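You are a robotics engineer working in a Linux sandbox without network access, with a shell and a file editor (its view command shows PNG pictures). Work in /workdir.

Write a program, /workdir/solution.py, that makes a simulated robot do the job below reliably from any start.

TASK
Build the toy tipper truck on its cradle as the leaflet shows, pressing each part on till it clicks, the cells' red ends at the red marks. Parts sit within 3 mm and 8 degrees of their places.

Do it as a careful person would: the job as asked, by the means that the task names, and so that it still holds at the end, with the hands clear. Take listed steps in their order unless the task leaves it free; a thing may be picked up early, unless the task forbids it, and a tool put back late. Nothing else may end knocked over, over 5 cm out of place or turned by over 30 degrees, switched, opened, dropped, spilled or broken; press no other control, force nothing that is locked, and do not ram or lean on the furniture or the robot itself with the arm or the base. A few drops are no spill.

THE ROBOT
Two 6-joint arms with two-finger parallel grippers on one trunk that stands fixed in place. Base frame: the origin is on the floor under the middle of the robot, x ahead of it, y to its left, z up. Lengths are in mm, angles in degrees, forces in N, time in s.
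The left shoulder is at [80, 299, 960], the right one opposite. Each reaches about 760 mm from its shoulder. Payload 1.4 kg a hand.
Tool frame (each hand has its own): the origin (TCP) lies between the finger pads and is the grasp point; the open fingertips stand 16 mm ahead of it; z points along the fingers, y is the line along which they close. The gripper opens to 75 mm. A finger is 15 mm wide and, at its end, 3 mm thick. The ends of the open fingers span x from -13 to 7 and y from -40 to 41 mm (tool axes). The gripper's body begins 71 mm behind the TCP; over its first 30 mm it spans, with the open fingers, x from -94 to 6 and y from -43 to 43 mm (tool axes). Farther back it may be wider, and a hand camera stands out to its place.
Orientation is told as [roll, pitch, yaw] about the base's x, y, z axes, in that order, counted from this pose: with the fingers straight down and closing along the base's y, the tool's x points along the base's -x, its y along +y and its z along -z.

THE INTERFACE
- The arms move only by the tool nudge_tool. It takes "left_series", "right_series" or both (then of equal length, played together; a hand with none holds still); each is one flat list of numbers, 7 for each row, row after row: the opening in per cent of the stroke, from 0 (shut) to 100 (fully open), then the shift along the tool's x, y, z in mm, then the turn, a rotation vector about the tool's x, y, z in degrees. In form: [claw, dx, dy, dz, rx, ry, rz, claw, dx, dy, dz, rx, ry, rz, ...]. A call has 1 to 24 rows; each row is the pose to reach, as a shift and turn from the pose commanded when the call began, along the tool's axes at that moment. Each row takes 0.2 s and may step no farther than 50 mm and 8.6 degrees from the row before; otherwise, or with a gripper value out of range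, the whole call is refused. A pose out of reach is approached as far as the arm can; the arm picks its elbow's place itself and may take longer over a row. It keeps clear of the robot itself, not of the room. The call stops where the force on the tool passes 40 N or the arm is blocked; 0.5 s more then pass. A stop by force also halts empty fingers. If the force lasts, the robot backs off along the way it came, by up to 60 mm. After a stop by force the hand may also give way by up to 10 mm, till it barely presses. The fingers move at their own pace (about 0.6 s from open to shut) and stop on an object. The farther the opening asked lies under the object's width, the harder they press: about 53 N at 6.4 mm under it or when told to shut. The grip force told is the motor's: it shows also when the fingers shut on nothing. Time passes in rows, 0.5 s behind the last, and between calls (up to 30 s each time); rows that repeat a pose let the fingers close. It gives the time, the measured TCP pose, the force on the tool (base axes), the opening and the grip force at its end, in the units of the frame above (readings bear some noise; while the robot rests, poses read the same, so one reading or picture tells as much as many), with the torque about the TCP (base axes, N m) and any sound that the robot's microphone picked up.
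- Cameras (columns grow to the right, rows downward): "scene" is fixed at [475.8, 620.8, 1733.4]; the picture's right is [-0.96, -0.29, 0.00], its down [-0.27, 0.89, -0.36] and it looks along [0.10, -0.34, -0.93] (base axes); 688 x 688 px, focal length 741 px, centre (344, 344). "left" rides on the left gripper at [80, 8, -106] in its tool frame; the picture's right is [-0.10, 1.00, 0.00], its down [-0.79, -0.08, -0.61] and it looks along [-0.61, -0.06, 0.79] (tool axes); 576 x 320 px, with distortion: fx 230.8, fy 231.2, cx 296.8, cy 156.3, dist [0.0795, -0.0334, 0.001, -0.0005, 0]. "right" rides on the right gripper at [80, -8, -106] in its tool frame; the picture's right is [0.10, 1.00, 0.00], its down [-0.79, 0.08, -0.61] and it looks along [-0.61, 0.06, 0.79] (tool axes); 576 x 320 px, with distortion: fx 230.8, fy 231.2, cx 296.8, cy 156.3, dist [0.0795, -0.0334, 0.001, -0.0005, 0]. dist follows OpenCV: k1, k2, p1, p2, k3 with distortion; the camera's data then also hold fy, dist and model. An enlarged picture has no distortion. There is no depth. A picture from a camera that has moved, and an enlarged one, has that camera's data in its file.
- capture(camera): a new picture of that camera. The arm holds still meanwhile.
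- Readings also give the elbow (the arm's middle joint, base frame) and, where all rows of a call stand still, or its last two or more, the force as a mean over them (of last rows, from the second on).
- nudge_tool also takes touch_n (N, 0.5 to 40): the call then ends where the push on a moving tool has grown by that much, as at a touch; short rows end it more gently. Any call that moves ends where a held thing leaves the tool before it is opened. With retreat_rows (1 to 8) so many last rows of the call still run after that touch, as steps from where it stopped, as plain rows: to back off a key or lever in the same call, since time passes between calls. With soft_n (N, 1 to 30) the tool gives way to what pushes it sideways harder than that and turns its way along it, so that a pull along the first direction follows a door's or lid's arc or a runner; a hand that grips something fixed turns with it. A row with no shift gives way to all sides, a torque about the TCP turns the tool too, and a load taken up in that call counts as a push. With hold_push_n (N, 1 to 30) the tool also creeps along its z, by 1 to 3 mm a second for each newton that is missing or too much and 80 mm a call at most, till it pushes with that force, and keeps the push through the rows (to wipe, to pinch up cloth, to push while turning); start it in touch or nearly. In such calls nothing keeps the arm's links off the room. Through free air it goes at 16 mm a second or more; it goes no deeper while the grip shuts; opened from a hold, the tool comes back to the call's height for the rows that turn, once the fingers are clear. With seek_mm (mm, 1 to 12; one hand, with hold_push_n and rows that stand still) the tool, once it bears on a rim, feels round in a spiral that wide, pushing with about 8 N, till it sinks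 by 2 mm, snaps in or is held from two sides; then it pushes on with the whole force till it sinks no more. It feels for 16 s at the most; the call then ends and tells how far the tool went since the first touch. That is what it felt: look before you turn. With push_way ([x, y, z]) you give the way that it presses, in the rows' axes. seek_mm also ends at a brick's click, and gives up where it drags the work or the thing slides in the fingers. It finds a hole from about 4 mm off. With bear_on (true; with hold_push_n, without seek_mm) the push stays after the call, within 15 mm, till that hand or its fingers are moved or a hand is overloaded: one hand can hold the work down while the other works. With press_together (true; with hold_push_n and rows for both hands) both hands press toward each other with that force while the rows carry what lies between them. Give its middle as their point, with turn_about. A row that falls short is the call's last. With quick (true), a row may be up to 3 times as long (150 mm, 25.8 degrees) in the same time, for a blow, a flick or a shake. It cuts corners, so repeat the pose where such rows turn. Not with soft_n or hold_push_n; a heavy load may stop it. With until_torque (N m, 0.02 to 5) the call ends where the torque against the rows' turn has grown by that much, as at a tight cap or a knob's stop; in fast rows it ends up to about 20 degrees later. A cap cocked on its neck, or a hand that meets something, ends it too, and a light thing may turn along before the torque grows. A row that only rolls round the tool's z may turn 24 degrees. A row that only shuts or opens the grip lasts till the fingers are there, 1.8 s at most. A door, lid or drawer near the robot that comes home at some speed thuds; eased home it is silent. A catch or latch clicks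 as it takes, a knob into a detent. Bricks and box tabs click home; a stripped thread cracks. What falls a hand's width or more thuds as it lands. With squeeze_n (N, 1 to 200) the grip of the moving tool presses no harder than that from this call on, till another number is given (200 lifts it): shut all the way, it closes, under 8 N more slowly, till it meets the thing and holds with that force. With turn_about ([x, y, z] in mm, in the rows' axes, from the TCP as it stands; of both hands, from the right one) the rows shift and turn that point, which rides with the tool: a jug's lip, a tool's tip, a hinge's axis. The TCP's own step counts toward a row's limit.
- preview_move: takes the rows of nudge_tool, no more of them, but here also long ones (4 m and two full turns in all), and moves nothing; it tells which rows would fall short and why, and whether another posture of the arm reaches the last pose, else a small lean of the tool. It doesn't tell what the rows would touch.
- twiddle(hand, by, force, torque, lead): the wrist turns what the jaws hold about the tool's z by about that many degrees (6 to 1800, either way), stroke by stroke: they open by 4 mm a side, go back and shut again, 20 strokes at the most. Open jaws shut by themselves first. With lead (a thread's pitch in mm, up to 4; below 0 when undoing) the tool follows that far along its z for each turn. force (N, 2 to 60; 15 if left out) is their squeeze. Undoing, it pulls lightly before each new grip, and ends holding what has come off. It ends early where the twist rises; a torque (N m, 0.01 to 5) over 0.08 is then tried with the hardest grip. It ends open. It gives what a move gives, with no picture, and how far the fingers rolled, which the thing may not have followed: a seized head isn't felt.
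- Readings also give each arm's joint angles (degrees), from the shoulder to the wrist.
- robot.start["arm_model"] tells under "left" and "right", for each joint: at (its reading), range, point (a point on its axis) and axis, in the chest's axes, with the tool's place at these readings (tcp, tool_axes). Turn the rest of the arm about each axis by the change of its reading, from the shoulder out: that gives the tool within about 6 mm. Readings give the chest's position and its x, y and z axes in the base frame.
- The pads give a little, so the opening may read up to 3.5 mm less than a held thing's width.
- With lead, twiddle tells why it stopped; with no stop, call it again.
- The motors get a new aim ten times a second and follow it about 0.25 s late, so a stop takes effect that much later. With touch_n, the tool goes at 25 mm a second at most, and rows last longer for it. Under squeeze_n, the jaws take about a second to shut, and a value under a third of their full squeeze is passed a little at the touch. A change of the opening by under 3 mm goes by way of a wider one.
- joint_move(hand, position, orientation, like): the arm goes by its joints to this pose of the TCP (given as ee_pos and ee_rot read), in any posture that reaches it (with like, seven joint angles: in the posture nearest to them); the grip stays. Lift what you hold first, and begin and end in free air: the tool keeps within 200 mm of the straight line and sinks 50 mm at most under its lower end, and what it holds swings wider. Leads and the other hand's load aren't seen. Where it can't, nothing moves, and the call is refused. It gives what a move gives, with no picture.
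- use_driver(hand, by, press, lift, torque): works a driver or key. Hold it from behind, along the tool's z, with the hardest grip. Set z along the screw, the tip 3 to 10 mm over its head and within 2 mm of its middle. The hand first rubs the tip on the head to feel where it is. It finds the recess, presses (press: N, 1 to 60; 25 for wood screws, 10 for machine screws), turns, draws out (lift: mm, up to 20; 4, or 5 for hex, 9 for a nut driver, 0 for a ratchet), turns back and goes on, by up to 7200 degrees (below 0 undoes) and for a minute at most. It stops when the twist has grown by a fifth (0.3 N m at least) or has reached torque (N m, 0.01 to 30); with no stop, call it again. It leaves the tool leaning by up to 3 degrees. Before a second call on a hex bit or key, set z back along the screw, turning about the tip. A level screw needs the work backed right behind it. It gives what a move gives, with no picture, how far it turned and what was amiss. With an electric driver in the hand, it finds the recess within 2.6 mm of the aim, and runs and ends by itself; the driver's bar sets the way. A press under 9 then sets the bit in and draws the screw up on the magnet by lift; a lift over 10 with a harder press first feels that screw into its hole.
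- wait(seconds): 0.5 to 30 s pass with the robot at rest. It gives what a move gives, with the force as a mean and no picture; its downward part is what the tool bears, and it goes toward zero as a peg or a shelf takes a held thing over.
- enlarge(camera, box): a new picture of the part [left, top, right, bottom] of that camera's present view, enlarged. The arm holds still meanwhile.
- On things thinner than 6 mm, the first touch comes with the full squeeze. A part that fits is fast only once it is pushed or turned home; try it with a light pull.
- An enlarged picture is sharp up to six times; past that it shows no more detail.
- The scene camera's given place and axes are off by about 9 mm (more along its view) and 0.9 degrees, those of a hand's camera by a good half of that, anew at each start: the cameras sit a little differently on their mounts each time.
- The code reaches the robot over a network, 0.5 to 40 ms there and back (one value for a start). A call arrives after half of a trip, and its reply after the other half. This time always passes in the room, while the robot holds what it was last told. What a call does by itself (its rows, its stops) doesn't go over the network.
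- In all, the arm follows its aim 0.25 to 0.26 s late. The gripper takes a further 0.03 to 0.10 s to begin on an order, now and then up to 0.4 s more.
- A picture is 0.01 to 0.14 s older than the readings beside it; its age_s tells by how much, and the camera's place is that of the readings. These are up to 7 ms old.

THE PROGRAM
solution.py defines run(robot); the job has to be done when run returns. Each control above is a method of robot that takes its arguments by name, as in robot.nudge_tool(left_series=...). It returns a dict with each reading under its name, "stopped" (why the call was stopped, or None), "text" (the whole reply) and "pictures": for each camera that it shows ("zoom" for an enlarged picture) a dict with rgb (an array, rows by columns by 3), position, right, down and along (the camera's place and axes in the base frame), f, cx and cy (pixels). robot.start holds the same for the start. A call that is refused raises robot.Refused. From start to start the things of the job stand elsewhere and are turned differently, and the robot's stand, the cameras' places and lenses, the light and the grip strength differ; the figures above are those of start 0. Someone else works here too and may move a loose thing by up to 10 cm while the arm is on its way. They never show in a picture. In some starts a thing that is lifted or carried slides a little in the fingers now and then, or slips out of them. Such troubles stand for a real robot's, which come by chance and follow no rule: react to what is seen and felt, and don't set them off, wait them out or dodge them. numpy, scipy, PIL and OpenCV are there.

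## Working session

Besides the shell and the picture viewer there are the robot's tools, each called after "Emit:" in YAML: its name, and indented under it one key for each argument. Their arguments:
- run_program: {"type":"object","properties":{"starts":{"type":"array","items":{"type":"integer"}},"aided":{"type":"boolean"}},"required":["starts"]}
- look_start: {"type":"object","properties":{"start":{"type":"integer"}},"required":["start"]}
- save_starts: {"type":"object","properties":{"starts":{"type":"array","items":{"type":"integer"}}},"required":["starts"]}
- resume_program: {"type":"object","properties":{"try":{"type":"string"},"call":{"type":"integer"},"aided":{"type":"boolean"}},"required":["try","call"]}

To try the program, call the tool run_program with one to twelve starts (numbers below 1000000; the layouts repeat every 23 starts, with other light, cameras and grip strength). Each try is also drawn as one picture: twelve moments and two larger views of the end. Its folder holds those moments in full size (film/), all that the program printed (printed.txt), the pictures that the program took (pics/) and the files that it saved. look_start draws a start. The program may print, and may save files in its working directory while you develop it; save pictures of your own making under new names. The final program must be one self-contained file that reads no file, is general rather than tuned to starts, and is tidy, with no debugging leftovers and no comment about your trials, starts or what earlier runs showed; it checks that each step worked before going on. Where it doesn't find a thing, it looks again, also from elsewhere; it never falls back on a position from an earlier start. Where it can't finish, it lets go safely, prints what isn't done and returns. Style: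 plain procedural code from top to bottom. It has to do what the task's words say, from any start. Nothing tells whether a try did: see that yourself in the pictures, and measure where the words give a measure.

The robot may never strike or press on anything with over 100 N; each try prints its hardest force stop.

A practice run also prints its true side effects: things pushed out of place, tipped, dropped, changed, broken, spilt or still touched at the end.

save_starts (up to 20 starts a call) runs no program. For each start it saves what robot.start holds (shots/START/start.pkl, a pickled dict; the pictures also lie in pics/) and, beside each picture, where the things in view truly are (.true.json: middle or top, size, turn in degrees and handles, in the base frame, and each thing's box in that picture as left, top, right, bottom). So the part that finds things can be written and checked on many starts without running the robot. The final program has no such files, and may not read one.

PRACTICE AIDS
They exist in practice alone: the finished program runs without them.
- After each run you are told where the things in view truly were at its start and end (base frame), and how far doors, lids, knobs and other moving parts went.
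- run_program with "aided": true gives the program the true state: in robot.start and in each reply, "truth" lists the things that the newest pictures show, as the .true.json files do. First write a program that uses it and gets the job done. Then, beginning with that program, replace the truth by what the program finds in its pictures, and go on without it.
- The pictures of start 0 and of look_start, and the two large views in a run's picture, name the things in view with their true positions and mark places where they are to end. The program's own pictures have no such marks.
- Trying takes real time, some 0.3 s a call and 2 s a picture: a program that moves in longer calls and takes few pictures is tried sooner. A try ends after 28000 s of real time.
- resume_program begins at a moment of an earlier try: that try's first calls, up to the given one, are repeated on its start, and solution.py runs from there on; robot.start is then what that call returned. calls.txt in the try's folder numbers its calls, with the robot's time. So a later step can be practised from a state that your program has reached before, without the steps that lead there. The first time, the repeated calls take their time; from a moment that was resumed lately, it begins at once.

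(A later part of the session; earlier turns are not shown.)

View /workdir/runs/044_start69/film.png

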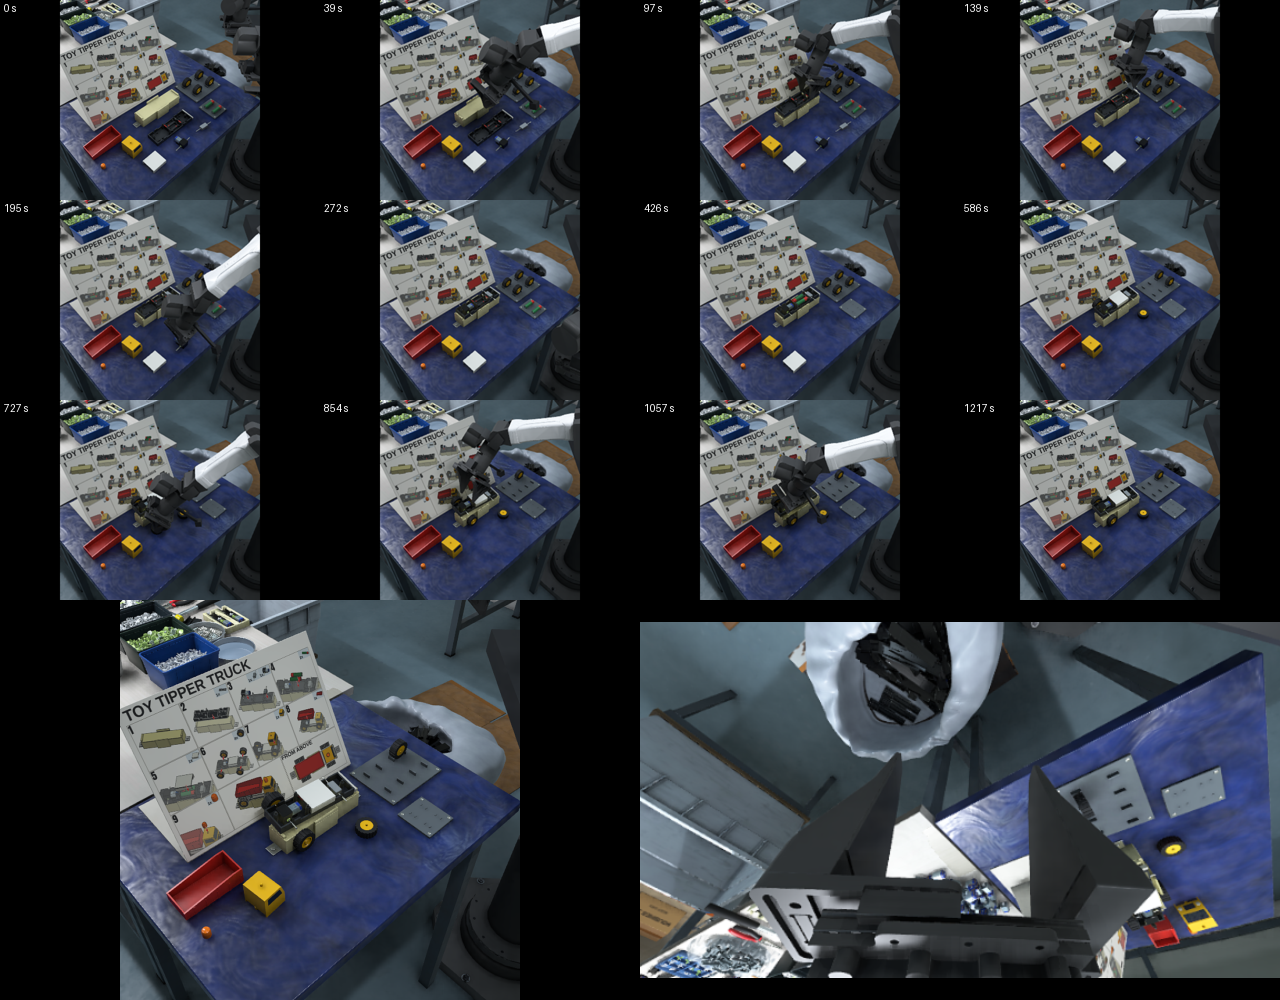

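```bash
cd /workdir; wc -l src/*.py; cat src/8_job.py
```

```text
   73 src/0_head.py
   99 src/1_shapes.py
  212 src/2_parts.py
  278 src/3_see.py
  213 src/4_arm.py
  150 src/5_look.py
  278 src/6_plan.py
  280 src/7_survey.py
  395 src/8_job.py
   63 src/9_run.py
 2041 total
# ---------------------------------------------------------------- handling the parts

TRIES = 48
BAD_MARK = -2.5
FORCES = (3, 6, 10, 14, 19)
ASIDE = np.array([(0, 0), (1.3, 0), (-1.3, 0), (2.6, 0), (0, 1.2), (0, -1.2), (-2.6, 0)])


def seat(on, place, depth, angle=0, spin=0, way=DOWN, tight=0, most=19, entry=((np.eye(4), (0, 0, 0)),)):
    """depth: how far the part goes in along its way; tight: how much of that it goes only when pressed;
    most: the greatest force; entry: the offsets from the seat that the part passes, and the forces there."""
    return SimpleNamespace(on=on, place=place, depth=depth, turned=turn(y=spin, z=angle), way=np.array(way, float),
                           tight=tight, most=most, entry=entry, demerit=abs(spin) / 12 * (abs(spin) > 10))


def seats_for(job, thing):
    """The free seats for a part, as the leaflet shows them. A wheel keeps to the side that it stood ready for,
    and the seats of a side are filled in such an order that no wheel hides the hardest one."""
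    name, on = thing.name, {part.name: part for part in truck(job)}
    chassis = on.get("chassis")
    low_end_first = [(shift(-3, 0, 4) @ turn(y=8), (0, 0, -1)), (shift(1, 0, 3) @ turn(y=8), (2, 0, -2)),
                     (shift(1, 0, 3) @ turn(y=8), (5, 0, -2)), (np.eye(4), (4, 0, -3))]
    a_little_high = [(shift(z=0.4), (0, 0, 0))]  # the truck gives way upward, but not downward
    seats = dict(
        chassis=[seat(on["cradle"], (0, 0, 40), 7, most=6)],
        axle=[seat(chassis, (60, 0, 3), 10, angle, entry=[(shift(0.7), (0, 0, 0))]) for angle in (0, 180)],
        gearbox=[seat(chassis, (-62, 0, 3), 10)],
        cell=[seat(chassis, (10.5, y, 16), 7, angle, entry=low_end_first) for y, angle in ((-10.6, 0), (10.6, 180))],
        cover=[seat(chassis, (10.5, 0, 7), 10, angle, entry=[(shift(0.7), (0, 0, 0))]) for angle in (0, 180)],
        wheel=[seat(chassis, (x, -37, 10), 10, 0, spin, (0, 1, 0), tight=8, most=14, entry=a_little_high)
               for x in (60, -62) for spin in (0, 14, 24)]
        + [seat(chassis, (x, 37, 10), 10, 180, spin, (0, -1, 0), tight=8, most=10, entry=a_little_high)
           for x in (-62, 60) for spin in (0, -2, -4, -10, -20)],
        cab=[seat(chassis, (66, 0, 18), 7)],
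        bed=[seat(chassis, (-30, 0, 28), 7)],
        beacon=[seat(on.get("cab"), (-5, 0, 50), 6, bearing(job, np.zeros(3)))])[name]
    seats = [s for s in seats if all(length((seat_pose(s) - t.pose)[:3, 3]) > 5 for t in truck(job) if t.name == name)]
    if name != "wheel":
        return seats
    seats = [s for s in seats if s.place == next(other.place for other in seats if other.way @ s.way > 0)]
    ready = thing.home if thing.taken else thing.pose
    return [s for s in seats if ready is not None and s.way @ ready[:3, 1] > 0] or seats


def seat_under(thing, seats):
    """The seat that a part lies in, but for the last push."""
    for seat in seats:
        off = gap(seat_pose(seat), thing.pose)
        if thing.name in AXES:
            axis = AXES[thing.name]
            off[3:] = np.degrees(seat_pose(seat)[:3, axis] - thing.pose[:3, axis])
        along, angle = (2, 2.5) if thing.name == "chassis" else (max(seat.tight, 4.5), 9)
        if length(np.cross(off[:3], seat.way)) < 2.5 and abs(off[:3] @ seat.way) < along and length(off[3:]) < angle:
            return seat
    return None


def find(job, thing):
    """The pose at which the hand's camera sees a loose thing. In the robot's plans the thing keeps its height,
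    which is known better than the hand's. For what the truck hides, the scene camera's word is taken."""
    view = look(job, corners([thing], 14))
    lean = min(0.8 + 0.5 * np.degrees(length(turn(*lie_of(thing))[2, :3] - thing.pose[2, :3])), 4)
    yaw = 4 * (not on_end(thing.name, thing.pose))
    doubtful = lie_of(thing) == UPRIGHT and thing.name not in AXES and (thing.sought or not thing.taken)
    result, *turned = (locate(job, view, thing, (6, 6, 2.5, lean, lean, yaw), shift(*middle_of(thing)), pose)
                       for pose in (ways_round(thing.name, thing.pose) if doubtful else [thing.pose]))
    result = max([result] + [other for other in turned if other.share > result.share + 0.1], key=lambda r: r.share)
    if result.share * min(result.count / 50, 1) < (0.25 if thing.name in ("chassis", "gearbox") else 0.33):
        if (thing.sought or result.count < 15) and locate_hand(job, look(job, corners(truck(job)))):
            return thing.pose
        thing.lost = True
        raise Trouble(f"the {thing.name} isn't where it was")
    seen = right_way_round(view, result.pose) if thing.name == "wheel" else result.pose
    thing.pose = shift(z=middle_of(thing)[2] - apply(seen, KINDS[thing.name].middle)[2]) @ seen
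    return seen


def opening_for(job, thing, tool, width, spare):
    """An opening that is wider than a thing by so much, or by less where the fingers have no room."""
    while spare > 6 and clearance(tool[None], hand_skin(job, width + spare), others(job, thing))[0] < 1.5:
        spare -= 2
    return min(width + spare, STROKE)


def grasp(job, thing, grip, width, squeeze):
    """Close the fingers on a thing. Gives False where it lies so far off that the grip has to be chosen anew."""
    planned = thing.pose @ grip
    height = corners([thing])[:, 2].max() - apply(planned, [6.5, 0, 16])[2]
    jaws(job, opening_for(job, thing, planned, width, 24 if width < 6 else 16))
    travel(job, raised(job, joints_for(job, planned), height + 22))
    goal = find(job, thing) @ grip
    if abs(gap(goal, planned)).max() > 12:
        return False
    follow(job, line(job, shift(z=height + 14) @ goal, goal, job.joints, 6)[:1])
    allowed = 1.6 if thing.name == "beacon" else 2.6
    for _ in range(4):
        settle(job, goal, DOWN, 0.6 * allowed, 0.6 * allowed)
        planned, goal = goal, find(job, thing) @ grip
        if abs(gap(goal, planned)).max() > 12:
            raise Trouble(f"the {thing.name} was moved")
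        if length(gap(goal, tool_pose(job))[:3]) < allowed:
            break
    jaws(job, 0, squeeze_n=squeeze)
    thing.sought = False
    if thing.name == "cover" and job.width > width + 2:  # it lies crosswise: it is nearly square
        thing.pose = ways_round(thing.name, thing.pose)[1]
    if not width - 4 < job.width < width + 2 or job.width < 0.6:
        raise Trouble(f"the fingers didn't close on the {thing.name}")
    if not thing.taken and length((thing.pose - thing.home)[:3, 3]) < 12:
        thing.home = thing.pose.copy()
    off = from_six(to_six(inv(tool_pose(job)) @ goal) * [1, 0, 1, 0, 1, 0])
    job.in_hand = off @ inv(grip if thing.name in AXES else squared(grip))
    job.held, job.held_width, thing.taken = thing, job.width, True
    return True


def look_at_held(job):
    job.held.pose = tool_pose(job) @ job.in_hand
    locate_held(job, look(job, corners([job.held], 8)))


def rise(job):
    follow(job, [raised(job, job.joints, height) for height in (10, 20, 30, 40)])


def let_go(job, spare):
    """Ease off, open the fingers by up to so much, and lift the hand away."""
    opening = opening_for(job, job.held, tool_pose(job), job.width, spare)
    send(job, [job.joints])
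    job.held = None
    jaws(job, opening)
    rise(job)


def press(job, goal, lead, force):
    joints = joints_for(job, goal, job.joints)
    send(job, [joints + lead + push_lead(job, joints, np.array(force, float))], touching=True)


def go_in(job, start, goal, lead):
    send(job, line(job, start, goal, job.joints, 4) + lead, touching=True)


def set_down(job, seats, lie):
    """Put the held thing down in a lie, at a free place from which it can be taken on."""
    thing = job.held
    place = staging(job, thing, seats, lie, *present_grip(job))[1][0]
    approach(job, place @ inv(job.in_hand), -27 * DOWN)
    with suppress(Trouble):
        look_at_held(job)
    goal = place @ inv(job.in_hand)
    lead = settle(job, shift(z=9) @ goal, DOWN, 1.2, 3.5)
    go_in(job, shift(z=9) @ goal, goal, lead)
    press(job, goal, lead, 2 * DOWN)
    thing.pose = place.copy()
    let_go(job, 14)


def draw_near(job):
    """Slide the held thing over the table toward the arm."""
    toward = (shoulder(job) - job.held.pose[:3, 3]) * [1, 1, 0]
    step = shift(*50 * toward / length(toward))
    job.held.pose = step @ job.held.pose
    glide(job, shift(z=1.5) @ step @ tool_pose(job))
    let_go(job, 14)


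def lift(job):
    """Lift the held thing. One that lies on the table is first drawn out from under what overhangs it."""
    points = np.vstack([hand_skin(job, job.width), apply(job.in_hand, KINDS[job.held.name].skin)])
    way = np.array([shift(z=height) for height in range(1, 48, 3)]) @ tool_pose(job)

    def room(step):
        return clearance(step @ way, points, others(job, job.held), 3, [LEAFLET]).min() - 0.03 * length(step[:3, 3])

    if corners([job.held])[:, 2].min() < 3 and room(shift()) < 2:
        steps = [shift(*far * turn(z=angle)[:3, 0]) for far in (5, 10, 16, 24) for angle in range(0, 360, 45)]
        glide(job, max([shift()] + steps, key=room) @ way[1])
    follow(job, [raised(job, job.joints, 25)])


def take(job, thing, seats):
    """Pick a loose thing up. Gives the lie to set it down in, where it can't go to a seat in this grip."""
    grip, width, lie = choose_grip(job, thing, seats)
    by_the_tips = lie and out_of_reach(job, thing)
    rod = thing.name == "wheel" and seat_under(thing, seats)
    if grasp(job, thing, grip, width, 6 if by_the_tips else 15 if lie and thing.name == "beacon" else 50):
        if by_the_tips:
            return draw_near(job)
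        if rod:
            withdraw(job, rod)
        lift(job)
        with suppress(Trouble):
            look_at_held(job)
    return lie


def present_grip(job):
    return inv(job.in_hand)[None], np.array([job.held_width])


def offer(job, seat, aside):
    """Bring the held part to just before its seat, by eye. Gives that tool pose and the lead that met it."""
    def before(distance):
        return shift(*aside - seat.way * (seat.depth + distance)) @ seat_pose(seat, seat.entry[0][0]) @ inv(job.in_hand)

    if length(gap(before(5), tool_pose(job))[:3]) > 16:
        approach(job, before(5), -7 * seat.way - 9 * DOWN)
        locate_truck(job, look(job, corners(truck(job))))
    lead = None
    for allowed in (0, 1.1, 1.4, 1.8, 99):
        near = corners([job.held], 8)
        view = look(job, np.vstack([near, apply(seat_pose(seat) @ inv(job.held.pose), near)]))
        locate_held(job, view)
        locate_truck(job, view)
        if rate_seats(job, job.held, [seat], *present_grip(job))[0, 0] < BAD_MARK:
            raise Trouble(f"the {job.held.name} lies badly in the fingers")
        miss = gap(before(5), tool_pose(job))
        if length(np.cross(miss[:3], seat.way)) < allowed and length(miss[3:]) < 2 * allowed:
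            break
        lead = settle(job, before(5), seat.way, 0.8, 3.5)
    return before(5), lead


def insert(job, seat, misses):
    """Put the held part in its seat. After misses it aims a little aside, mostly along the line of sight,
    where the eye judges worst. Gives the tool pose at which the part is home, and the lead of the commands."""
    sight = (seat_pose(seat) @ inv(job.in_hand) @ job.eye - seat_pose(seat))[:3, 3]
    across = np.cross(sight, seat.way) / length(np.cross(sight, seat.way))
    aside = ASIDE[misses] @ np.array([np.cross(seat.way, across), across])
    start, lead = offer(job, seat, aside)
    goals = [shift(*aside) @ seat_pose(seat, offset) @ inv(job.in_hand) for offset, _ in seat.entry]
    if seat.tight:
        lead = settle(job, shift(*-seat.tight * seat.way) @ goals[0], seat.way, 0.9, 3, lead)
    else:
        go_in(job, start, goals[0], lead)
    for goal, (_, force) in zip(goals, seat.entry):
        if any(force):
            press(job, goal, lead, force)
    return goals[-1], lead


def press_home(job, seat, goal, lead):
    """Press the held part on, harder and harder, till it clicks or proves to bear on something else.
    A wheel is pressed only as long as the hand keeps in line with the rod, lest it lift or drag the truck."""
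    lower = 0
    for force in FORCES:
        miss = gap(goal, tool_pose(job))[:3]
        left, astray = miss @ seat.way, length(np.cross(miss, seat.way))
        amiss = left > 2.5 or astray > 3.5 if seat.tight else left > seat.depth + 1
        if job.clicked or force > seat.most or (force > 6 and amiss):
            break
        lower += 0.7 * min(miss[2], 0) * bool(seat.tight)
        press(job, shift(*[0, 0, lower] - seat.way * max(left - 1.5, 0)) @ goal, lead, force * (seat.way + 0.1 * DOWN))


def how_far_out(job, seat):
    """How far the held part, as the picture shows it, stands off its seat."""
    view, hand = look(job, corners([job.held], 25)), shift(*tool_pose(job)[:3, 3])
    locate_held(job, view)
    seen = fit([(joined(truck(job)), block(job, view, truck(job)))], np.eye(4), (4, 4, 4, 1.2, 1.2, 1.2), hand)
    return length((job.held.pose - seen.pose @ seat_pose(seat))[:3, 3])


def withdraw(job, seat):
    """Draw the held part straight back till it is clear of a seat."""
    out = (seat_pose(seat) - tool_pose(job) @ job.in_hand)[:3, 3] @ seat.way
    glide(job, shift(*-seat.way * (seat.depth + 8 - out)) @ tool_pose(job))


def put_in(job, seat, misses):
    """Try once to seat the held part. It stays in the hand if it has missed."""
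    thing = job.held
    press_home(job, seat, *insert(job, seat, misses))
    if not job.clicked and how_far_out(job, seat) > (6 if seat.tight else 3):
        return withdraw(job, seat)
    thing.pose = seat_pose(seat)
    let_go(job, 10)
    if not job.clicked:
        review(job, thing)


def poke(job, thing, seat):
    """Press on the top of a part that lies in its seat, with the shut fingertips."""
    top = dict(cab=(-15, 0, 50), bed=(0, 0, 9.4)).get(thing.name, (0, 0, KINDS[thing.name].high[2]))
    place = apply(thing.pose, top)
    tools = np.array([hand_pose(place, azimuth, tilt) for azimuth in range(90, 181, 30) for tilt in range(20, 60, 10)])
    marks = rate(job, None, shift(z=4) @ tools, np.zeros(len(tools)), 0, DOWN, seat.most)
    goal = tools[(marks - 3 * length(tools[:, :2, 2])).argmax()]
    jaws(job, 0)
    approach(job, goal, -24 * DOWN)
    lead = settle(job, shift(z=7) @ goal, DOWN, 1.5, 3.5)
    go_in(job, shift(z=7) @ goal, goal, lead)
    for force in FORCES:
        if not job.clicked:
            press(job, goal, lead, force * DOWN)
    let_go(job, 0)


def squeeze_on(job, wheel, seat):
    """Press a wheel that sits on its rod home between the fingers, against the block that carries the rod.
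    One finger goes down outside the wheel, the other between that block and the wall on the other side."""
    carrier = min((part for part in truck(job) if part.name in ("axle", "gearbox")),
                  key=lambda part: length((part.pose - wheel.pose)[:3, 3]))
    inner, outer = 17.3, (carrier.pose - wheel.pose)[:3, 3] @ seat.way + 13
    opening = min(inner + outer, STROKE)
    poses, _, demerits = grips(carrier.name)
    tools = shift(*seat.way * (inner - opening / 2)) @ carrier.pose @ poses
    goal = tools[(merit(rate(job, None, tools, np.full(len(tools), opening), 0)) - demerits).argmax()]
    jaws(job, opening)
    approach(job, goal, -40 * DOWN)
    for height in (22, 0):
        locate_truck(job, look(job, corners(truck(job))))
        settle(job, shift(z=height) @ goal, DOWN, 1.2, 2)
    jaws(job, 0, squeeze_n=25)
    jaws(job, opening)
    rise(job)


def review(job, thing):
    """See how a part lies that was let go on the truck."""
    jaws(job, STROKE)
    locate_truck(job, look(job, corners(truck(job) + [thing])))
    result = locate(job, look(job, corners([thing], 15)), thing, freedom(thing.name, 3, 3))
    thing.pose, thing.lost = result.pose, result.share < 0.25


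def recover(job, seats):
    """After trouble: free the hand and lift it, and trust less in what is known of it."""
    job.doubt[:6, :6] += 0.2 ** 2 * np.eye(6)
    if job.clicked or not job.held:
        job.held, job.opening = None, min(job.width + 10, STROKE)
        send(job, [job.joints])
    for seat in seats:
        if job.held and length((seat_pose(seat) - tool_pose(job) @ job.in_hand)[:3, 3]) < seat.depth + 2:
            with suppress(Trouble):
                withdraw(job, seat)
    rise(job)
    jump(job, job.joints)


def persist(job, step, *arguments):
    """Do a step that needs only a free hand, anew after trouble."""
    for _ in range(3):
        try:
            return step(job, *arguments)
        except (Trouble, job.robot.Refused) as trouble:
            print(trouble)
            with suppress(Trouble):
                recover(job, [])
    return step(job, *arguments)


def mount(job, thing):
    """Fit one part to the truck: step by step as it lies, with as many tries as it takes, within reason."""
    job.clicked, lie, misses, troubles, troubled, pokes = False, None, 0, 0, False, 0
    persist(job, note_table, thing)
    for _ in range(TRIES):
        seats = seats_for(job, thing)
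        try:
            if troubled or (job.clicked and job.held):
                troubled = False
                recover(job, seats)
            elif job.clicked:
                seat = min(seats, key=lambda seat: length((seat_pose(seat) - thing.pose)[:3, 3]))
                thing.pose, thing.lost, thing.fitted = seat_pose(seat), False, True
            elif thing.lost:
                seek(job, thing, seats)
                if thing.lost:
                    break
            elif job.held:
                marks = rate_seats(job, thing, seats, *present_grip(job))[:, 0]
                if lie or marks.max() < BAD_MARK or misses >= len(ASIDE) or troubles > 2:
                    set_down(job, seats, lie or UPRIGHT)
                else:
                    put_in(job, seats[marks.argmax()], misses)
                    misses += 1
            elif seat_under(thing, seats) and thing.name == "chassis":
                thing.fitted = True
            elif seat_under(thing, seats) and pokes < 2:
                pokes += 1
                (squeeze_on if thing.name == "wheel" else poke)(job, thing, seat_under(thing, seats))
                if not job.clicked:
                    review(job, thing)
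            else:
                misses, troubles, pokes = 0, 0, 0
                lie = take(job, thing, seats)
        except (Trouble, job.robot.Refused) as trouble:
            print(f"{thing.name}: {trouble}")
            troubles, troubled = troubles + 1, True
        if thing.fitted:
            return
    raise Trouble(f"the {thing.name} can't be {'found' if thing.lost else 'fitted'}")
```

```bash
cd /workdir; cat src/0_head.py src/4_arm.py src/9_run.py
```

```text
"""Builds the toy tipper truck on its cradle, with the arm that is nearer to it.

Lengths are in mm and angles in degrees. Places are told in the cradle's frame: the origin lies on the
table under the cradle's middle, x points to the truck's front, y to the leaflet and z up.
"""
import re
from contextlib import suppress
from itertools import product
from types import SimpleNamespace

import cv2
import numpy as np
from scipy.spatial import ConvexHull, cKDTree
from scipy.spatial.transform import Rotation

# ---------------------------------------------------------------- poses (4 x 4 matrices)


def shift(x=0.0, y=0.0, z=0.0):
    pose = np.eye(4)
    pose[:3, 3] = x, y, z
    return pose


def turn(x=0.0, y=0.0, z=0.0):
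    pose = np.eye(4)
    pose[:3, :3] = Rotation.from_euler("xyz", [x, y, z], degrees=True).as_matrix()
    return pose


def from_axes(origin, *axes):
    pose = shift(*origin)
    pose[:3, :3] = Rotation.from_matrix(np.transpose(axes)).as_matrix()
    return pose


def from_six(six):
    """Pose from a shift and a rotation vector."""
    pose = shift(*six[:3])
    pose[:3, :3] = cv2.Rodrigues(np.radians(np.array(six[3:], float)))[0]
    return pose


def to_six(pose):
    return np.concatenate([pose[..., :3, 3], Rotation.from_matrix(pose[..., :3, :3]).as_rotvec(degrees=True)], -1)


def inv(pose):
    return np.linalg.inv(pose)


def apply(pose, points):
    places = pose[:3, 3] if pose.ndim == 2 else pose[:, None, :3, 3]
    return np.asarray(points, float) @ np.swapaxes(pose[..., :3, :3], -1, -2) + places


def gap(goal, pose):
    """The shift and the turn that take a pose to a goal, along the axes that both are told in."""
    return np.concatenate([(goal - pose)[..., :3, 3], to_six(goal @ inv(pose))[..., 3:]], -1)


def heading(pose):
    return np.degrees(np.arctan2(pose[1, 0], pose[0, 0]))


def wrap(angle, period=360):
    return (angle + period / 2) % period - period / 2


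def length(vector):
    return np.linalg.norm(vector, axis=-1)


# ---------------------------------------------------------------- the arm

JOINTS = [0, 1, 3, 4, 5, 6]
STIFFNESS = np.array([80, 80, 80, 10, 10, 10])  # N m for each radian
SLIDING = np.array([0.2, 0.95, 0.7, 0.55, 0.33, 0.3])  # how far friction holds a moving joint behind its command
STICKING = np.array([0.3, 1.2, 1.25, 0.9, 0.5, 0.45])  # and a resting one
STROKE = 75
BENT = 32  # with the elbow straighter than this, the arm moves coarsely and its readings mislead
DOWN = np.array([0.0, 0, -1])


class Trouble(Exception):
    """A step went otherwise than it should."""


def make_arm(start, side):
    model = start["arm_model"][side]
    chest = np.subtract(start[side + "_ee_pos"], model["tcp"])
    points, axes = np.array(model["point"])[JOINTS] + chest, np.array(model["axis"])[JOINTS]
    axes /= length(axes)[:, None]
    twists = np.zeros((6, 4, 4))
    twists[:, :3, :3], twists[:, :3, 3] = np.cross(np.eye(3), axes[:, None]), np.cross(points, axes)
    return SimpleNamespace(points=points, axes=axes, twists=twists, at=np.array(model["at"])[JOINTS],
                           limits=np.array(model["range"])[JOINTS].T,
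                           tool=from_axes(model["tcp"] + chest, *model["tool_axes"]))


def use_arm(job, side):
    """Work with this arm from now on. How its camera sits on the hand is taken from the start's readings."""
    job.side, job.arm = side, make_arm(job.robot.start, side)
    take_readings(job, job.robot.start)
    job.eye = inv(forward(job.arm, job.joints)[0]) @ make_view(job.robot.start["pictures"][side]).pose
    job.command = job.joints


def shoulder(job):
    return apply(job.base, job.arm.points[0])


def bearing(job, place):
    """The direction from the shoulder to a place."""
    x, y, _ = place - shoulder(job)
    return np.degrees(np.arctan2(y, x))


def forward(arm, joints):
    """Tool poses in the base frame for joint angles, and how the tool shifts and turns with each joint."""
    angles = np.radians(joints - arm.at)[..., None, None]
    links = np.eye(4) + np.sin(angles) * arm.twists + (1 - np.cos(angles)) * (arm.twists @ arm.twists)
    for k in range(1, 6):
        links[..., k, :, :] = links[..., k - 1, :, :] @ links[..., k, :, :]
    poses = links[..., 5, :, :] @ arm.tool
    axes, points = ((links[..., :3, :3] @ v[..., None])[..., 0] for v in (arm.axes, arm.points))
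    levers = poses[..., None, :3, 3] - points - links[..., :3, 3]
    return poses, np.swapaxes(np.concatenate([np.radians(np.cross(axes, levers)), axes], -1), -1, -2)


def solve(arm, goals, joints):
    """Joint angles for tool poses in the base frame, and how far they keep from the joints' ends."""
    weights = np.array([1, 1, 1, 3, 3, 3])
    joints = np.broadcast_to(joints, goals.shape[:-2] + (6,))
    for _ in range(22):
        poses, rates = forward(arm, joints)
        miss, rates = gap(goals, poses) * weights, rates * weights[:, None]
        if length(miss).max() < 0.01:
            break
        across = np.swapaxes(rates, -1, -2)
        step = np.linalg.solve(across @ rates + 0.02 * np.eye(6), across @ miss[..., None])[..., 0]
        joints = joints + step * np.minimum(1, 30 / abs(step).max(-1, keepdims=True).clip(1e-9))
        joints[..., 2], joints[..., 5] = joints[..., 2].clip(18), wrap(joints[..., 5])
    room = np.minimum(joints - arm.limits[0] - [0, 0, 20, 0, 8, 0], arm.limits[1] - [0, 0, 0, 0, 8, 0] - joints)
    return joints, np.where(length(miss) < 0.1, room.min(-1), -99)


def tool_pose(job, joints=None, errors=None):
    """Where the tool truly is. errors: of the six joint readings, of the base's pose and of the tool's."""
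    errors = job.errors if errors is None else errors
    read = forward(job.arm, (job.joints if joints is None else joints) + errors[:6])[0]
    return from_six(errors[6:12]) @ job.base @ read @ from_six(errors[12:])


def reach(job, goals, near=None):
    """The joint readings at which the tool truly has these poses, and the room left in the joints."""
    goals = inv(from_six(job.errors[6:12]) @ job.base) @ goals @ inv(from_six(job.errors[12:]))
    if near is None:
        near = np.tile([0.0, 40, 70, 40, 90, 0], goals.shape[:-2] + (1,))
        outward = goals[..., :3, 3] - 150 * goals[..., :3, 2] - job.arm.points[0]
        near[..., 0] = job.arm.axes[0, 2] * np.degrees(np.arctan2(outward[..., 1], outward[..., 0]))
    joints, room = solve(job.arm, goals, near)
    return joints - job.errors[:6], room


def joints_for(job, goal, near=None):
    joints, room = reach(job, goal, near)
    if room < -3.5:
        raise Trouble("the hand can't reach there")
    return joints


def take_readings(job, reply):
    told = {key[len(job.side) + 1:]: value for key, value in reply.items() if key.startswith(job.side + "_")}
    read = shift(*told["ee_pos"]) @ turn(*told["ee_rot"]) @ turn(y=180)
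    joints = np.array(told["joint angles"])[JOINTS]
    job.joints = solve(job.arm, read, joints)[0] if abs(joints[2] - 14) > 8 else joints
    job.width, job.reply = told["width"], reply


def send(job, commands, touching=False, **options):
    """Play joint commands as rows, with more rows put in where the steps are long."""
    rows = []
    for last, command in zip([job.command] + list(commands), commands):
        step = to_six(inv(forward(job.arm, last)[0]) @ forward(job.arm, command)[0])
        count = int(max(length(step[:3]) / 35, length(step[3:]) / 6.5, abs(command - last).max() / 6)) + 1
        rows += list(np.linspace(last, command, count + 1)[1:].clip(job.arm.limits[0] + 1, job.arm.limits[1] - 1))
    for first in range(0, len(rows), 20):
        part = np.array(rows[first:first + 20])
        steps = to_six(inv(forward(job.arm, job.command)[0]) @ forward(job.arm, part)[0])
        series = np.c_[np.full(len(part), np.clip(100 * job.opening / STROKE, 0, 100)), steps]
        take_readings(job, job.robot.nudge_tool(**{job.side + "_series": series.ravel().tolist()}, **options))
        job.command = part[-1]
        check_reply(job, touching)


def listen(job, reply):
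    """Keep track of whether the part in work has clicked home, and of whether it came off again."""
    for sound in re.findall(r"\b(snap|pop)\b", reply["text"]):
        job.clicked = sound == "snap"


def check_reply(job, touching=False):
    """A lost part is trouble, and so is a stop, unless the hand was meant to touch something."""
    listen(job, job.reply)
    if job.reply["stopped"]:
        job.command = job.joints
    if job.held and ("left the tool" in str(job.reply["stopped"]) or job.width < job.held_width / 3):
        thing, job.held = job.held, None
        thing.pose, thing.lost = tool_pose(job) @ job.in_hand, True
        raise Trouble(f"the {thing.name} left the fingers")
    if job.reply["stopped"] and not touching:
        raise Trouble(job.reply["stopped"])


def jump(job, joints):
    """Go to joint angles through free air. Afterwards the commanded pose is known exactly."""
    pose = forward(job.arm, joints)[0] @ turn(y=180)
    angles = Rotation.from_matrix(pose[:3, :3]).as_euler("xyz", degrees=True)
    try:
        take_readings(job, job.robot.joint_move(hand=job.side, position=pose[:3, 3].tolist(),
                                                orientation=angles.tolist(), like=np.insert(joints, 2, 0).tolist()))
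    except job.robot.Refused:
        return send(job, [joints])
    job.command = joints
    check_reply(job)


def leads(job, path):
    """How far the commands must run ahead of a path for the joints to follow it in spite of friction."""
    lead, result = (job.command - job.joints).clip(-STICKING, STICKING), []
    turned = job.joints
    for joints in path:
        moving = abs(joints - turned) > 0.04
        lead = np.where(moving, np.sign(joints - turned) * SLIDING, lead)
        turned = np.where(moving, joints, turned)
        result.append(lead)
    return np.array(result)


def follow(job, path, **options):
    send(job, path + leads(job, path), **options)


def line(job, start, goal, near, step):
    """Joint angles along the straight way from one tool pose to another, as far as it lies within easy reach."""
    way = to_six(inv(start) @ goal)
    count = int(max(length(way[:3]), 4 * length(way[3:])) / step) + 1
    joints, room = reach(job, np.array([start @ from_six(way * (k + 1) / count) for k in range(count)]), near)
    if room[-1] < -3.5:
        raise Trouble("the hand can't reach there")
    return joints[(room >= -3.5) & (joints[:, 2] >= min(joints[-1, 2] - 2, BENT))]


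def glide(job, goal):
    follow(job, line(job, tool_pose(job), goal, job.joints, 10))


def settle(job, goal, way, across, along, lead=None):
    """Come to a pose along a way, anew and with a corrected lead till it is met that well across and along it.
    Joints that would stick take a run-up first. Gives the lead of the commands over the joints."""
    path = line(job, shift(*-way * [12, 12, 26]) @ goal, goal, job.joints, 7)
    motion = path[-1] - path[0]
    sense = np.where(abs(motion) > 0.1, np.sign(motion), 1)
    run_up = path[0] - sense * (2.4 * STICKING - abs(motion)).clip(0)
    lead = 0.8 * SLIDING * sense if lead is None else lead
    for gain, leeway in ((0.6, 1), (0.4, 1.2), (0.3, 1.4), (0.3, 1.8), (0.3, 2.2), (0, 1)):
        send(job, np.vstack([path[0], run_up, run_up, path[0], path]) + lead)
        miss = gap(goal, tool_pose(job))[:3]
        if length(np.cross(miss, way)) < across * leeway and abs(miss @ way) < along * leeway:
            break
        lead = lead + gain * (path[-1] - job.joints).clip(-STICKING, STICKING)
    return lead


def jaws(job, opening, **options):
    job.opening = opening
    send(job, [job.command], **options)


def push_lead(job, joints, force):
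    """How far the commands must run ahead of the soft joints for the tool to push with a force."""
    rates = np.degrees(forward(job.arm, joints)[1][:3]) / 1000
    return np.degrees(rates.T @ job.base[:3, :3].T @ force / STIFFNESS)


# ---------------------------------------------------------------- the job


def make_job(robot):
    """All that is known of the arm, the cameras and the things, as it stands at the start."""
    job = SimpleNamespace(robot=robot, base=np.eye(4), errors=np.zeros(18), doubt=np.zeros((18, 18)), opening=STROKE,
                          held=None, clicked=False, balance=dict(scene=1, left=1, right=1),
                          things=[new_thing(name) for name in ["cradle"] + PARTS])
    use_arm(job, "left")
    return job


def draw_back(job):
    for side, y in (("right", -250), ("left", 250)):
        take_readings(job, job.robot.joint_move(hand=side, position=[260, y, 1020], orientation=[0, 0, 0],
                                                like=job.robot.start[side + "_joint angles"]))
    jump(job, job.joints)


def find_eye(job):
    for tilt in (40, 30, 50):
        hover(job, (20, -10, 150), 90, tilt)
        if calibrate_eye(job):
            return


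def get_ready(job):
    """Take the hands out of the scene camera's way, find the things, and learn the hand's errors."""
    for step in (draw_back, find_cradle, step_aside, spot_lost, find_eye, find_hand):
        persist(job, step)
    if any(thing.lost for thing in job.things):
        persist(job, survey)
    job.things += [new_thing("holder", shift(*thing.pose[:2, 3])) for thing in others(job) if KINDS[thing.name].rest]


def build_truck(job):
    for name in PARTS:
        loose = [thing for thing in job.things if thing.name == name and not thing.fitted]
        if loose:
            mount(job, min(loose, key=lambda thing: np.inf if thing.lost else thing.pose[:2, 3] @ [1, 0.7]))


def leave(job):
    """Put down what the hand still holds, and take the hand away."""
    if job.held:
        seats = seats_for(job, job.held)
        recover(job, seats)
        if job.held:
            set_down(job, seats, lie_of(job.held))
    if truck(job):
        persist(job, step_aside)


def run(robot):
    job = make_job(robot)
    for steps in ((get_ready, build_truck), (leave,)):
        try:
            for step in steps:
                step(job)
        except (Trouble, robot.Refused) as trouble:
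            print(trouble)
    left = [thing.name for thing in job.things if thing.name in PARTS and not thing.fitted]
    print("Not fitted: " + ", ".join(left) if left else "The truck is built.")
```

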